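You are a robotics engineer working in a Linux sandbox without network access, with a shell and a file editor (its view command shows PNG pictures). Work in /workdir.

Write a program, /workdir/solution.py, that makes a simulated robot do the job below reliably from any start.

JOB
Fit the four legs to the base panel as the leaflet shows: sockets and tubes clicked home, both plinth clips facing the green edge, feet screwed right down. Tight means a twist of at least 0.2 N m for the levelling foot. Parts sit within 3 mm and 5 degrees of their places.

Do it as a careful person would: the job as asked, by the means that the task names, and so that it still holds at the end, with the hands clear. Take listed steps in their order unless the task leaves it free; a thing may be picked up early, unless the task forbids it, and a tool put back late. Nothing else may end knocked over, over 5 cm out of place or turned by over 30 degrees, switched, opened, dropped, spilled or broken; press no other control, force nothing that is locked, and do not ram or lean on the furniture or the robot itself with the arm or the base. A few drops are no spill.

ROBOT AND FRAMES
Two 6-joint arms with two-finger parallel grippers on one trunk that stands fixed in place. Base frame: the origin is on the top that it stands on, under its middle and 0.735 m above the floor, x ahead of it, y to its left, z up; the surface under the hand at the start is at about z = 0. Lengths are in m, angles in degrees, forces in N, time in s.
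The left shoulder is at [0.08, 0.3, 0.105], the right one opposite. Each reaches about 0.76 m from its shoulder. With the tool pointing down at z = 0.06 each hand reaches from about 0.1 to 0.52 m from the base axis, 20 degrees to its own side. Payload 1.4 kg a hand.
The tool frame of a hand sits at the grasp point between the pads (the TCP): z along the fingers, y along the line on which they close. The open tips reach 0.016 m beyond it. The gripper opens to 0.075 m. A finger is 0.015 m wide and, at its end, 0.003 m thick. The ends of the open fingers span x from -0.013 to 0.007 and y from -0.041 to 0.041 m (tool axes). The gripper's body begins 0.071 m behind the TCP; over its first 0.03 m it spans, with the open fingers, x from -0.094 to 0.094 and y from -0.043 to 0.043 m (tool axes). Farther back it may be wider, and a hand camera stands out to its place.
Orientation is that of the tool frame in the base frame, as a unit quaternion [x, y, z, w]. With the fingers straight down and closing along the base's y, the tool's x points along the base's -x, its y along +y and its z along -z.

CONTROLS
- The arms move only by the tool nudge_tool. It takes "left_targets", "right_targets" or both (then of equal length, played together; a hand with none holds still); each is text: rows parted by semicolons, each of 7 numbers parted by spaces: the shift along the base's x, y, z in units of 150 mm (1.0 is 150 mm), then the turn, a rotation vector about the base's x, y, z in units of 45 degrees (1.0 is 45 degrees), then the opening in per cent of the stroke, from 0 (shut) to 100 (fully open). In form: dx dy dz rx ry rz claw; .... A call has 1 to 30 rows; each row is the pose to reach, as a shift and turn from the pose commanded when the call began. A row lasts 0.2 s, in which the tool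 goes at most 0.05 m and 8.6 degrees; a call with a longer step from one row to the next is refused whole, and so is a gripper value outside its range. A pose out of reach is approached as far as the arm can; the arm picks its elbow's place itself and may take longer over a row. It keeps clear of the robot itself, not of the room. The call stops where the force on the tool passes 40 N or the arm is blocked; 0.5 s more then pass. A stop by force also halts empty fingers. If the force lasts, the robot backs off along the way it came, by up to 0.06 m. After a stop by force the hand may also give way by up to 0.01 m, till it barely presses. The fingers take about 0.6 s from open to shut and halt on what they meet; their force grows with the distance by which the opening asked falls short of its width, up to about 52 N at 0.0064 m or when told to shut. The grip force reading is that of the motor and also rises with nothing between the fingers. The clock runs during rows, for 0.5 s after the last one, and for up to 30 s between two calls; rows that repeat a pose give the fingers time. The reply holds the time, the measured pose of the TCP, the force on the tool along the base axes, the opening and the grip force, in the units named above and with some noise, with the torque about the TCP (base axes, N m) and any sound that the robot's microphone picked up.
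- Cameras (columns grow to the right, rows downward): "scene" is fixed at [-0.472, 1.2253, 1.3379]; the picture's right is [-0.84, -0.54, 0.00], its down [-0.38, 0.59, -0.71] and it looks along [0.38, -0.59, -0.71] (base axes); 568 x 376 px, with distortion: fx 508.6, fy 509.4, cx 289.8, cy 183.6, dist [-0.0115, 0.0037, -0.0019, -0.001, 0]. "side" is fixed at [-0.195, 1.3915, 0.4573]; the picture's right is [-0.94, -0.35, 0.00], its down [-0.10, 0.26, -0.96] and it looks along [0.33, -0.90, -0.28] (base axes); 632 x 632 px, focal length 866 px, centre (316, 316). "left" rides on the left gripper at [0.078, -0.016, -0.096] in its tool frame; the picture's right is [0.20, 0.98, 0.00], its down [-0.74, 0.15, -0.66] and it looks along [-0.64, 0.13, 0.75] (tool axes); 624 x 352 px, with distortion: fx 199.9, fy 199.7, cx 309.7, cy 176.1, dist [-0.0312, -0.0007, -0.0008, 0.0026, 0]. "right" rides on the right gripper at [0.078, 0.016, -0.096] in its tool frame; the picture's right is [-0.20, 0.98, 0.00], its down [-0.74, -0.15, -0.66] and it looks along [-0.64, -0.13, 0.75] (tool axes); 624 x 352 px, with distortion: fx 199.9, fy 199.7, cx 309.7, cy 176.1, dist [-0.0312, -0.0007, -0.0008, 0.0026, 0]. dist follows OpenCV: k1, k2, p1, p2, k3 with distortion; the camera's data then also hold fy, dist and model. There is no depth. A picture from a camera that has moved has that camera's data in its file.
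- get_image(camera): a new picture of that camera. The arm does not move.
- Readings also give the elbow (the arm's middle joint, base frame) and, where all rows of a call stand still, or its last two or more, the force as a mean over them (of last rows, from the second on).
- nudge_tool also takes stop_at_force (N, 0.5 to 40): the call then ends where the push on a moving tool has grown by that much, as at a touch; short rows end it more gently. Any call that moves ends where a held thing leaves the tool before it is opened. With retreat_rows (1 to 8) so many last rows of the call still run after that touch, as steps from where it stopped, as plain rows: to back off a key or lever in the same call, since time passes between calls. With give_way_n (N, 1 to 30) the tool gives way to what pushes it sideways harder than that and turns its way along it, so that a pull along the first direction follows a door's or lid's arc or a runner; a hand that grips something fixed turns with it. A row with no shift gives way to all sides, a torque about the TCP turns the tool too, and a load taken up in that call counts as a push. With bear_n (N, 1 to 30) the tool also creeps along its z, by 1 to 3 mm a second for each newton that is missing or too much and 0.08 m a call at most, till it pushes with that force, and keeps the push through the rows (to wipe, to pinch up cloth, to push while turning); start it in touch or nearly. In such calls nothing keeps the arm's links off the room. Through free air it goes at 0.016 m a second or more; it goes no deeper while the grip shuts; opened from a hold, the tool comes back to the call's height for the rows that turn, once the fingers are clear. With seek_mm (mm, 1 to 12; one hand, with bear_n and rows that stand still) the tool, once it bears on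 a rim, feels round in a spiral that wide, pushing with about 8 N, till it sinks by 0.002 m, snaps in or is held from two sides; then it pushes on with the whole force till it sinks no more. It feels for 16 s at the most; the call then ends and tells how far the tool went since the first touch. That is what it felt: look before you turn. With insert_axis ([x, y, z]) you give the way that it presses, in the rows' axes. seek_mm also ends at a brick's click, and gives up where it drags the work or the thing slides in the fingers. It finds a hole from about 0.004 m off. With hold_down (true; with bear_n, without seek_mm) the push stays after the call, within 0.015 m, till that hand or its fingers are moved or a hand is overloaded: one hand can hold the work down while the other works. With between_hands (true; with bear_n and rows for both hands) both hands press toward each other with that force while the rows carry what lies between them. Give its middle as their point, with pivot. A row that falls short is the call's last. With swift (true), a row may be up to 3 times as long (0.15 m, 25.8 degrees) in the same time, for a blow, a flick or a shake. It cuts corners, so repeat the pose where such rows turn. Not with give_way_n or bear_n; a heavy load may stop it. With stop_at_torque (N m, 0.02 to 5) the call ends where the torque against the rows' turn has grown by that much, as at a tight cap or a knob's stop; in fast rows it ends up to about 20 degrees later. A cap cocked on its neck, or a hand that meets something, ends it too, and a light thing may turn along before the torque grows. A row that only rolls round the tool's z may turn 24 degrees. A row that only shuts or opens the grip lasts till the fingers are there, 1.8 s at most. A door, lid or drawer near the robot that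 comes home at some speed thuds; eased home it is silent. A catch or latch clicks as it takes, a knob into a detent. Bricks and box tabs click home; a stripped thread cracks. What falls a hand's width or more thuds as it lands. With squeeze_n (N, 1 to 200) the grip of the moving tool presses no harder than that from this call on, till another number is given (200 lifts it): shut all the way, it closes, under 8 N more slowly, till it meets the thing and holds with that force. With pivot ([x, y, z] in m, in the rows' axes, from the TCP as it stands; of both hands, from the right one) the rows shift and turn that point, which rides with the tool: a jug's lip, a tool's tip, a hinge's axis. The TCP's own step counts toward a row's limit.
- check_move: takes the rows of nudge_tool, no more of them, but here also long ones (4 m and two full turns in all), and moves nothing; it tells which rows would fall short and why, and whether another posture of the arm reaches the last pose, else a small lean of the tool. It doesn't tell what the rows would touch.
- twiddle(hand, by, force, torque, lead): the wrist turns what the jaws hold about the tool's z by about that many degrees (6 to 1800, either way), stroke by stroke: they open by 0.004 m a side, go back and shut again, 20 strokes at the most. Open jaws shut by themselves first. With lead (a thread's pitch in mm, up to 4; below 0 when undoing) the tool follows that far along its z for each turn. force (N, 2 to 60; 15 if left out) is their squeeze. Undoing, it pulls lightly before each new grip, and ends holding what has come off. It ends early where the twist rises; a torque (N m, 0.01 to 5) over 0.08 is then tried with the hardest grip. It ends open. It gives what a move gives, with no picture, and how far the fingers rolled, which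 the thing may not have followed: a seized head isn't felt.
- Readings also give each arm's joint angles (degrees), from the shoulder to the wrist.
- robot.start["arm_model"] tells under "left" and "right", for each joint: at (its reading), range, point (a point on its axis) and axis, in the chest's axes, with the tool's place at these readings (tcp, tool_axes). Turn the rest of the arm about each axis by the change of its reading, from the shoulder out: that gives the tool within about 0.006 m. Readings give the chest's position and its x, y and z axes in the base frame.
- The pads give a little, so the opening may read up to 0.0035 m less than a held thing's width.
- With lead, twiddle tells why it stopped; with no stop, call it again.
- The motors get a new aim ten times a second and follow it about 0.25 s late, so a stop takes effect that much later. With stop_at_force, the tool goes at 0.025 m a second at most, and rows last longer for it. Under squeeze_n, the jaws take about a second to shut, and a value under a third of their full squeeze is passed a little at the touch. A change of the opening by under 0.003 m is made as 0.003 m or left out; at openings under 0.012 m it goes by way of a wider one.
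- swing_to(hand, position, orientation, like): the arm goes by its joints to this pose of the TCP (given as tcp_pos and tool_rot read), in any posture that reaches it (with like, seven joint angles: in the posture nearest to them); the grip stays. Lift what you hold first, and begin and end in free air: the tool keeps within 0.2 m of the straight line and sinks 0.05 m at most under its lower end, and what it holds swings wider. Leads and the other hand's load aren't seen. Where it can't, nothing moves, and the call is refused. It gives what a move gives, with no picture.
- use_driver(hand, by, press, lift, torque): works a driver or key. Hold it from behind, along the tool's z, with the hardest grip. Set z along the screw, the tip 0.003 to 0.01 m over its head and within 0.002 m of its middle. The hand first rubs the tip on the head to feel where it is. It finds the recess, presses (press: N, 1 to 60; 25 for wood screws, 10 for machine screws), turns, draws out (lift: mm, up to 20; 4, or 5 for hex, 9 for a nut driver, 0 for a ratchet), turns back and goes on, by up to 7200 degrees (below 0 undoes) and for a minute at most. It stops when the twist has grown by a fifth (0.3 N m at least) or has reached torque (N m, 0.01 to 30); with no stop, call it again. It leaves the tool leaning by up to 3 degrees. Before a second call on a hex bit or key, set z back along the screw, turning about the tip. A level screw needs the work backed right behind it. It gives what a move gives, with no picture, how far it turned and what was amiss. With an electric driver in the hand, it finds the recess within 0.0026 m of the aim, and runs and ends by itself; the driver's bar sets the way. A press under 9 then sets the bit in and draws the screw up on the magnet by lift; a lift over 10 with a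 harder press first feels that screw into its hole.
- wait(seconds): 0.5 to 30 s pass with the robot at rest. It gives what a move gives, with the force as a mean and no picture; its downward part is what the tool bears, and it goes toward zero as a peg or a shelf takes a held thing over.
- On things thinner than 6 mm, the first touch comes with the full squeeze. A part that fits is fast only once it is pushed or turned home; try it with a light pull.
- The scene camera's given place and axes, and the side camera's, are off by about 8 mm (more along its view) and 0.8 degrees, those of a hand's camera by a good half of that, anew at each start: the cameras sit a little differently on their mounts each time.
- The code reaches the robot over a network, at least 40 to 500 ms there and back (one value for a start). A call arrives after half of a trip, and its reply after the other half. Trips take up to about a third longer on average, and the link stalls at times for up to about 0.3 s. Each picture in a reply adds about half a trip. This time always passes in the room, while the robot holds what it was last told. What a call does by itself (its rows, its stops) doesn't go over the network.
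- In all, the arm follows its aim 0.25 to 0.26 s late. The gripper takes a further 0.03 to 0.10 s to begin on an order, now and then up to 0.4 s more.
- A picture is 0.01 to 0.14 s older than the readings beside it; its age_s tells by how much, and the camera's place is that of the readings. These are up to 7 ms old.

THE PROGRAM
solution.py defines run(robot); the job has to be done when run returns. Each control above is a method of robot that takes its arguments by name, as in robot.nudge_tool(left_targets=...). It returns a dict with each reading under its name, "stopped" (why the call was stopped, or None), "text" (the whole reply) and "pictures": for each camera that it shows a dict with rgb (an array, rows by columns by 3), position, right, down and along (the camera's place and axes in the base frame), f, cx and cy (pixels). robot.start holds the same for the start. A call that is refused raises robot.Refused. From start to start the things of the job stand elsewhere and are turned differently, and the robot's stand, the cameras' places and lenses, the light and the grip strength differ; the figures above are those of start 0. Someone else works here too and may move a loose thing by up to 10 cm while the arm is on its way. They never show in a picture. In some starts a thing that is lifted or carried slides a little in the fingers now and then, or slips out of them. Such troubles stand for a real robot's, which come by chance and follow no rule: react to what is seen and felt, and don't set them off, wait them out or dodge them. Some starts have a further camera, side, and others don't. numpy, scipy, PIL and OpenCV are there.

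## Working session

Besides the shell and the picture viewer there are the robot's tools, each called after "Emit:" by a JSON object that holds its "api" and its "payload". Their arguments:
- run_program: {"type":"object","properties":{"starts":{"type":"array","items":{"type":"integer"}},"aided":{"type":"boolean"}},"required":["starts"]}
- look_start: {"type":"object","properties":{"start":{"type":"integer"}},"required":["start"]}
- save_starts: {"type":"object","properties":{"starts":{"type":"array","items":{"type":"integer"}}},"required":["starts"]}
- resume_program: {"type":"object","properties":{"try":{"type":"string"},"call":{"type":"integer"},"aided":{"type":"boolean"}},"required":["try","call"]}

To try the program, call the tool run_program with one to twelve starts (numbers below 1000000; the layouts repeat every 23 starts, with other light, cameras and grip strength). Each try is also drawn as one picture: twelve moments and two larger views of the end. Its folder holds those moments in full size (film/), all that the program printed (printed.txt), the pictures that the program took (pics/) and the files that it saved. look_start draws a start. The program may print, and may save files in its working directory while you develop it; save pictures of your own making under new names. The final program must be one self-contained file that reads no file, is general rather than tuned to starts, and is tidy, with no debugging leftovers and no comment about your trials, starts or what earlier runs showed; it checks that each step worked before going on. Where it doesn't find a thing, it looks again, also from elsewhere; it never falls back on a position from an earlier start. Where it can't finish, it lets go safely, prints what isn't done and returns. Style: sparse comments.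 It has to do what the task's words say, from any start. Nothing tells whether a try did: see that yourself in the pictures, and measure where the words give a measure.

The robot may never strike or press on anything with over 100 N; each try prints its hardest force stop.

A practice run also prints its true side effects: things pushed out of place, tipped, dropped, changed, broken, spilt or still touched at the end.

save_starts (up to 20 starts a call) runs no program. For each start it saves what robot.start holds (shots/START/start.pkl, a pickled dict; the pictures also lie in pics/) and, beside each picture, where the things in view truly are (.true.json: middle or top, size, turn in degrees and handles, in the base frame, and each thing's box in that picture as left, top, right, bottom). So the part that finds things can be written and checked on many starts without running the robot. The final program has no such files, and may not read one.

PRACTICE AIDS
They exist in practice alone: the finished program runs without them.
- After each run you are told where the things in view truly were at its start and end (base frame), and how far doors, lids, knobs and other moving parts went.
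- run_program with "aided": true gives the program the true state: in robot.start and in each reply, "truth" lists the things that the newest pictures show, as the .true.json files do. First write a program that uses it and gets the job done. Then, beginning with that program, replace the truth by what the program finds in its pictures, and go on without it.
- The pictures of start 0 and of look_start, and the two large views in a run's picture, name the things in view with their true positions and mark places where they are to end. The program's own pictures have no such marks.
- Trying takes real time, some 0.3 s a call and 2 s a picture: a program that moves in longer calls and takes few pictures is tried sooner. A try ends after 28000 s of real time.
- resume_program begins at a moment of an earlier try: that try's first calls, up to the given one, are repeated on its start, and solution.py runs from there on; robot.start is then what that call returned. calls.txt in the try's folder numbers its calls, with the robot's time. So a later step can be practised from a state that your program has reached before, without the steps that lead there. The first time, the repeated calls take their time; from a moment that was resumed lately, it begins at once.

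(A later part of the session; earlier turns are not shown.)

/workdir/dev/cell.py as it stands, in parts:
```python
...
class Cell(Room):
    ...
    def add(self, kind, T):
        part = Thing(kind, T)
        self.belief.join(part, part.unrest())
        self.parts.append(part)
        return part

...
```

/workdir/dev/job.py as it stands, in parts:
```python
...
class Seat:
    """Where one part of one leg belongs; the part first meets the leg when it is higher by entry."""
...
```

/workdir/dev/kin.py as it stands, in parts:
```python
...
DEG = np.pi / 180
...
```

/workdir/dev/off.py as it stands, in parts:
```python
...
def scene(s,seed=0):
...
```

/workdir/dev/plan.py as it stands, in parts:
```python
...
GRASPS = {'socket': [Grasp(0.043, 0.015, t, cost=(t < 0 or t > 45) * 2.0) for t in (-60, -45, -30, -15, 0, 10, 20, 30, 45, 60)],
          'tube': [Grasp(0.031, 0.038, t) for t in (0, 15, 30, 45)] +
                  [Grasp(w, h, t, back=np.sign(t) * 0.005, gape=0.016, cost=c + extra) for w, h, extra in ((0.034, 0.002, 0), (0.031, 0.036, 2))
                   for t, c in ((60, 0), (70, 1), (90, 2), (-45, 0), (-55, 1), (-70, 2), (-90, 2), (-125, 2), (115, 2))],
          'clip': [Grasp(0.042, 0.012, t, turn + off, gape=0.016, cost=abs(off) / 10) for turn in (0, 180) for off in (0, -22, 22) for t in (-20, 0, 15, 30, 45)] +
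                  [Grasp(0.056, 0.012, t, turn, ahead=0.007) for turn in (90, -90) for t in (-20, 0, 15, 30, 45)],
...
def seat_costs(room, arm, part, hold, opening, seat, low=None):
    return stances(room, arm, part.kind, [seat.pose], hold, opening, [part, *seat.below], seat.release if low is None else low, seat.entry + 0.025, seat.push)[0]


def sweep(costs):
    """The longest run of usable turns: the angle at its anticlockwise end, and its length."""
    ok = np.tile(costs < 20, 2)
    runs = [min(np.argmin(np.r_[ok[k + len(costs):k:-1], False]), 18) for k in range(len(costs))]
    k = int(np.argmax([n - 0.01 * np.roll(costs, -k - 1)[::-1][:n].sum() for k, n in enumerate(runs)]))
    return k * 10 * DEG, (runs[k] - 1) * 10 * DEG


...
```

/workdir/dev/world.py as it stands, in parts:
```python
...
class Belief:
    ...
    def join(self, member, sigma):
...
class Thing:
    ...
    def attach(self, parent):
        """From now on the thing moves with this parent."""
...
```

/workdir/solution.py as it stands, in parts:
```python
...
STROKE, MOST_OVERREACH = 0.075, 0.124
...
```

```bash
cd /workdir/runs; grep -v -E "align|fits|travel" 016_start7/notes.txt | cut -c1-150 | head -48; grep -c align 016_start7/notes.txt;  awk '{n=substr($2,2)+0} n>=620 && n<=640' 016_start7/notes.txt | cut -c1-150
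```

```text
787 #534 checkpoint 
787 #534 choose [[0.3 0.3 0.5 19.7]]
787 #534 reach right foot [0.427 -0.209 0.021] tilt 40
824 #548 gripped 0.0565 [0.14 0.294 0.127 -0.377 0.085 -0.899]
827 #551 in hand 0.0565 [-0.308 0.146 -0.382 -0.315 -0.346 -0.16] True
827 #551 deliver 2 0.1602
833 #555 in hand 0.0565 [-0.293 0.139 -0.28 -0.27 -0.178 -0.081] True
837 #559 in hand 0.0565 [-0.428 0.17 -0.489 0.218 -0.701 0.387] True
841 #563 in hand 0.0565 [-0.382 0.18 -0.523 0.41 -0.857 0.593] True
841 #563 hover [0.2 -0.1 33.8 0.7 0.6]
844 #565 sunk [-0.3 -0.2 22.5 -0.6 -0.2] [-0.89 -0.5 -0.23]
846 #566 tried [-0.6 0.5 10.7 -0.6 -0.3] [2.5 1.5 2.7]
847 #568 in hand 0.0565 [-0.405 0.195 -0.49 0.515 -0.79 0.707] True
847 #568 truth [0.46 -0.022 0.134] ([0.456, -0.021, 0.134], -15.0, 1)
852 #569 stroke [-0.808 0.401 -0.675 -0.735 0.063 -0.691] [-2.4 -2.1 -0.3] [-0.02 0.08 0.08] 0.0565
858 #574 left [-0.3 0.3 9.6 -0.3 0.2] 170.9
858 #574 truth [0.46 -0.022 0.133] ([0.454, -0.021, 0.133], -105.0, 0)
858 #574 screw right 50 270 110
858 #574 reach right foot [0.459 -0.022 0.133] tilt 50
879 #584 stroke [-1.1 0.3 -0.3 -0.3 0.1 -0.3] [-0.5 -3.9 0.0] [-0.06 0.04 0.08] 0.0566
886 #589 foot [-0.2 -0.1 9.3 -0.1 0.1]
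886 #589 truth [0.459 -0.022 0.132] ([0.455, -0.021, 0.132], 146.0, 0)
898 #593 stroke [0.213 -0.04 0.709 -0.422 0.209 -0.416] [-1.1 -3.3 0.1] [-0.05 0.04 0.07] 0.0565
906 #598 foot [-0.1 -0.1 8.1 -0.1 -0.1]
906 #598 truth [0.459 -0.022 0.131] ([0.455, -0.021, 0.131], 36.0, 0)
915 #600 stroke [-0.753 0.545 0.74 -0.504 0.023 -0.231] [-1.0 -2.3 0.7] [-0.04 0.02 0.07] 0.0564
923 #605 foot [0.0 -0.0 7.4 -0.2 -0.2]
923 #605 truth [0.459 -0.022 0.13] ([0.455, -0.021, 0.13], -74.0, 0)
933 #607 stroke [-0.545 0.998 0.725 -0.52 0.127 -0.188] [-0.8 -2.5 0.2] [0.01 0.06 0.1] 0.0568
940 #612 foot [-0.1 -0.2 6.5 -0.2 -0.1]
940 #612 truth [0.459 -0.022 0.13] ([0.455, -0.02, 0.129], 176.0, 0)
955 #618 stroke [0.507 0.874 -0.3 -0.511 0.329 -0.235] [-1.8 -2.6 -0.5] [0.01 0.02 0.05] 0.057
962 #623 foot [-0.1 -0.3 5.7 -0.2 -0.0]
962 #623 truth [0.459 -0.022 0.129] ([0.455, -0.02, 0.128], 67.0, 0)
973 #626 stroke [-2.0 1.3 -2.3 -0.8 -0.1 -0.4] [-1.2 -3.5 0.1] [-0.03 0.08 0.05] 0.0571
981 #631 foot [-0.2 -0.3 5.1 -0.2 -0.1]
981 #631 truth [0.459 -0.022 0.128] ([0.455, -0.02, 0.128], -42.0, 0)
993 #635 stroke [3.1 2.1 0.1 -0.7 0.7 -0.3] [-1.0 -2.7 -1.7] [0.09 0.03 0.12] 0.0571
1000 #640 foot [-0.3 -0.6 4.2 -0.3 -0.0]
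1000 #640 truth [0.459 -0.022 0.127] ([0.455, -0.019, 0.127], -151.0, 1)
1012 #644 stroke [1.1 0.6 0.3 -0.6 0.3 -0.7] [-1.3 -2.9 -0.4] [0.01 0.05 0.11] 0.0569
1020 #649 foot [-0.3 -0.5 3.0 -0.2 -0.3]
1020 #649 truth [0.459 -0.022 0.126] ([0.455, -0.021, 0.126], 100.0, 0)
1030 #651 stroke [-0.5 1.1 0.5 -0.7 -0.0 -0.2] [-2.3 -3.0 1.1] [-0.03 0.07 0.09] 0.0564
1037 #656 foot [-0.2 -0.5 2.2 -0.3 -0.3]
1037 #656 truth [0.459 -0.022 0.125] ([0.455, -0.02, 0.125], -9.0, 0)
1049 #660 stroke [2.1 1.8 -0.5 -0.8 0.4 -0.1] [-1.5 -2.4 -0.6] [0.02 0.08 0.09] 0.0566
1057 #665 foot [-0.2 -0.7 1.3 -0.3 -0.3]
81
962 #623 fits v138 p72/1.00/0.8 t36/0.97/1.4 s25/0.92/1.2 t31/0.68/2.1 f95/0.83/0.3
962 #623 foot [-0.1 -0.3 5.7 -0.2 -0.0]
962 #623 truth [0.459 -0.022 0.129] ([0.455, -0.02, 0.128], 67.0, 0)
962 #623   align [-0.8 0.1 -1.0 -0.1 -0.1 0.0] [-0.2 1.4 -1.5 1.4 -0.7 -0.7]
964 #624   align [0.712 0.033 0.862 -0.071 -0.025 0.001] [-0.1 0.5 -1.1 1.1 -0.2 -0.2]
973 #626 stroke [-2.0 1.3 -2.3 -0.8 -0.1 -0.4] [-1.2 -3.5 0.1] [-0.03 0.08 0.05] 0.0571
981 #631 fits v139 p71/1.00/0.7 t35/0.97/1.3 s24/0.75/1.0 t30/0.50/1.6! f83/0.72/0.5
981 #631 foot [-0.2 -0.3 5.1 -0.2 -0.1]
981 #631 truth [0.459 -0.022 0.128] ([0.455, -0.02, 0.128], -42.0, 0)
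981 #631   align [-0.6 -0.8 -1.2 -0.0 -0.1 0.0] [-0.4 1.4 -1.4 1.1 -0.9 -0.7]
982 #632   align [1.7 0.6 0.3 -0.2 0.0 0.1] [-0.1 0.5 -1.0 0.3 1.1 0.7]
984 #633   align [0.341 -0.68 0.245 -0.079 -0.181 -0.074] [-0.123 0.549 0.964 0.451 0.99 0.136]
993 #635 stroke [3.1 2.1 0.1 -0.7 0.7 -0.3] [-1.0 -2.7 -1.7] [0.09 0.03 0.12] 0.0571
1000 #640 fits v140 p72/1.00/0.8 t35/1.00/1.3 s26/0.77/1.1 t30/0.73/1.5 f90/0.78/1.1
1000 #640 foot [-0.3 -0.6 4.2 -0.3 -0.0]
1000 #640 truth [0.459 -0.022 0.127] ([0.455, -0.019, 0.127], -151.0, 1)
1000 #640   align [-0.8 -0.5 -1.2 -0.0 -0.1 -0.0] [-0.3 1.3 -1.5 1.2 -0.9 -0.9]
```

```bash
cd /workdir/dev; export OMP_NUM_THREADS=1 OPENBLAS_NUM_THREADS=1; (for k in socket clip; do python3 t13.py $k > /tmp/p_$k.txt 2>&1; done &) ; cat > t27.py <<'E'
from off import *
for s in (0,3,14,2):
  for order in ((2,3,0,1),(0,1,2,3)):
    job=scene(s);job.parts=[];out=''
    seats={h:Seat(job.panel,'foot',h) for h in range(4)}
    for k in ('socket','tube','clip'):
        for h in ([0,1] if k=='clip' else range(4)):
            p=job.add(k,Seat(job.panel,k,h).pose);p.attach(job.panel);seats[h].below.append(p)
    for h in order:
        seat=seats[h];part=job.add('foot',seat.pose);part.attach(job.panel)
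        o=[(*sweep(seat_costs(job,a,part,g.T,STROKE,seat,0.0)),a,g) for a in job.arms for g in GRASPS['foot']]
        out+=' | h%d '%h+' '.join('%s%d:%d'%(a.hand[0],g.tilt,l/DEG+.5) for st,l,a,g in sorted(o,key=lambda o:-o[1]+.001*o[3].tilt)[:3])
    print(s,out)
E
python3 t27.py; grep -h "^[0-9]* #[0-9]* push" ../runs/013_start7/notes.txt | cut -c1-110 | head -24
```

```text
0  | h2 l40:120 l50:120 l30:100 | h3 l40:130 l50:130 l30:120 | h0 l30:130 l40:130 l50:130 | h1 l20:110 l30:110 l40:110
0  | h0 l30:130 l40:130 l50:130 | h1 l20:110 l30:110 l40:110 | h2 l40:120 l30:100 l50:70 | h3 l40:130 l30:120 l20:90
3  | h2 r40:110 l50:110 r50:110 | h3 l40:120 l50:120 l30:110 | h0 l40:130 r40:130 l50:130 | h1 l30:130 l40:130 l20:110
3  | h0 l40:130 r40:130 l50:130 | h1 l30:130 l40:130 l20:110 | h2 r40:110 l40:80 r30:70 | h3 l40:120 l30:110 l20:60
14  | h2 r50:130 r40:120 r30:110 | h3 l50:120 l40:110 r50:90 | h0 r20:120 r30:120 r40:120 | h1 l40:130 l20:120 l30:120
14  | h0 r20:120 r30:120 r40:120 | h1 l40:130 l20:120 l30:120 | h2 r40:120 r30:110 r50:70 | h3 l40:110 l30:80 l50:70
2  | h2 l40:120 l50:120 r50:120 | h3 l30:130 l40:130 l50:130 | h0 l30:130 l40:130 r40:130 | h1 l30:100 l20:90 l40:90
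2  | h0 l30:130 l40:130 r40:130 | h1 l30:100 l20:90 l40:90 | h2 l40:120 r40:110 l30:100 | h3 l30:130 l40:130 l20:110
164 #97 push 3 [-0.3 1.7 4.9 0.0 -0.2] [1.7 0.9 7.6] 0.0416
166 #98 push 12 [0.3 2.6 2.8 -0.1 -0.3] [0.8 0.4 14.4] 0.0416
168 #99 push 17 [0.8 2.7 0.9 -0.1 -0.4] [0.3 0.3 18.7] 0.0416
170 #100 push 22 [1.1 3.5 0.4 -0.2 -0.6] [-0.5 -0.5 22.5] 0.0416
172 #101 push 27 [3.9 5.6 -4.6 -1.0 -1.2] [0.5 -0.1 26.8] 0.0416
173 #102 push 31.83 [5.4 6.9 -10.4 -1.6 -1.8] [1.5 -0.4 29.4] 0.0416
245 #155 push 3 [0.1 -0.1 4.6 -0.1 -0.1] [1.5 -0.4 7.0] 0.0416
247 #156 push 12 [0.4 -0.6 2.8 -0.2 -0.0] [0.1 0.2 13.4] 0.0416
249 #157 push 17 [0.1 -1.0 1.6 -0.2 0.0] [0.6 -0.3 17.2] 0.0416
250 #158 push 22 [0.6 -0.8 -3.5 -0.3 0.0] [0.0 -0.2 19.9] 0.0416
317 #207 push 3 [0.4 -0.7 4.8 -0.0 -0.2] [0.8 0.8 7.2] 0.0416
319 #208 push 12 [0.1 0.2 3.4 -0.0 -0.1] [0.6 1.0 14.3] 0.0416
320 #209 push 17 [-0.1 0.4 2.1 0.0 -0.2] [0.2 0.4 17.8] 0.0416
322 #210 push 22 [0.1 1.0 -1.9 0.1 -0.1] [0.3 0.7 20.1] 0.0416
371 #244 push 3 [0.1 -0.1 5.8 -0.3 -0.1] [0.4 -1.0 9.0] 0.0411
372 #245 push 12 [0.1 -0.8 4.2 -0.1 -0.1] [0.0 -0.8 15.0] 0.0411
374 #246 push 17 [0.4 -0.9 3.7 -0.2 -0.1] [0.1 -0.2 18.5] 0.0411
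375 #247 push 22 [0.4 -0.8 1.6 -0.2 -0.2] [-0.8 -0.3 21.4] 0.0411
376 #248 push 27 [1.8 -1.1 -2.0 -0.5 0.1] [-0.2 -0.8 23.1] 0.0411
431 #284 push 3 [-0.9 0.6 4.5 0.5 0.1] [1.6 2.0 1.8] 0.033
434 #285 push 12 [0.4 2.8 -1.9 -0.3 -0.6] [0.2 0.2 11.6] 0.033
466 #306 push 3 [1.1 -1.3 -1.7 -1.0 0.6] [2.4 0.8 5.3] 0.0317
468 #307 push 12 [1.9 0.1 -3.3 -1.0 0.3] [0.9 0.4 11.6] 0.0316
470 #308 push 17 [3.0 1.3 -4.3 -1.1 0.0] [0.5 -0.1 16.3] 0.0316
```

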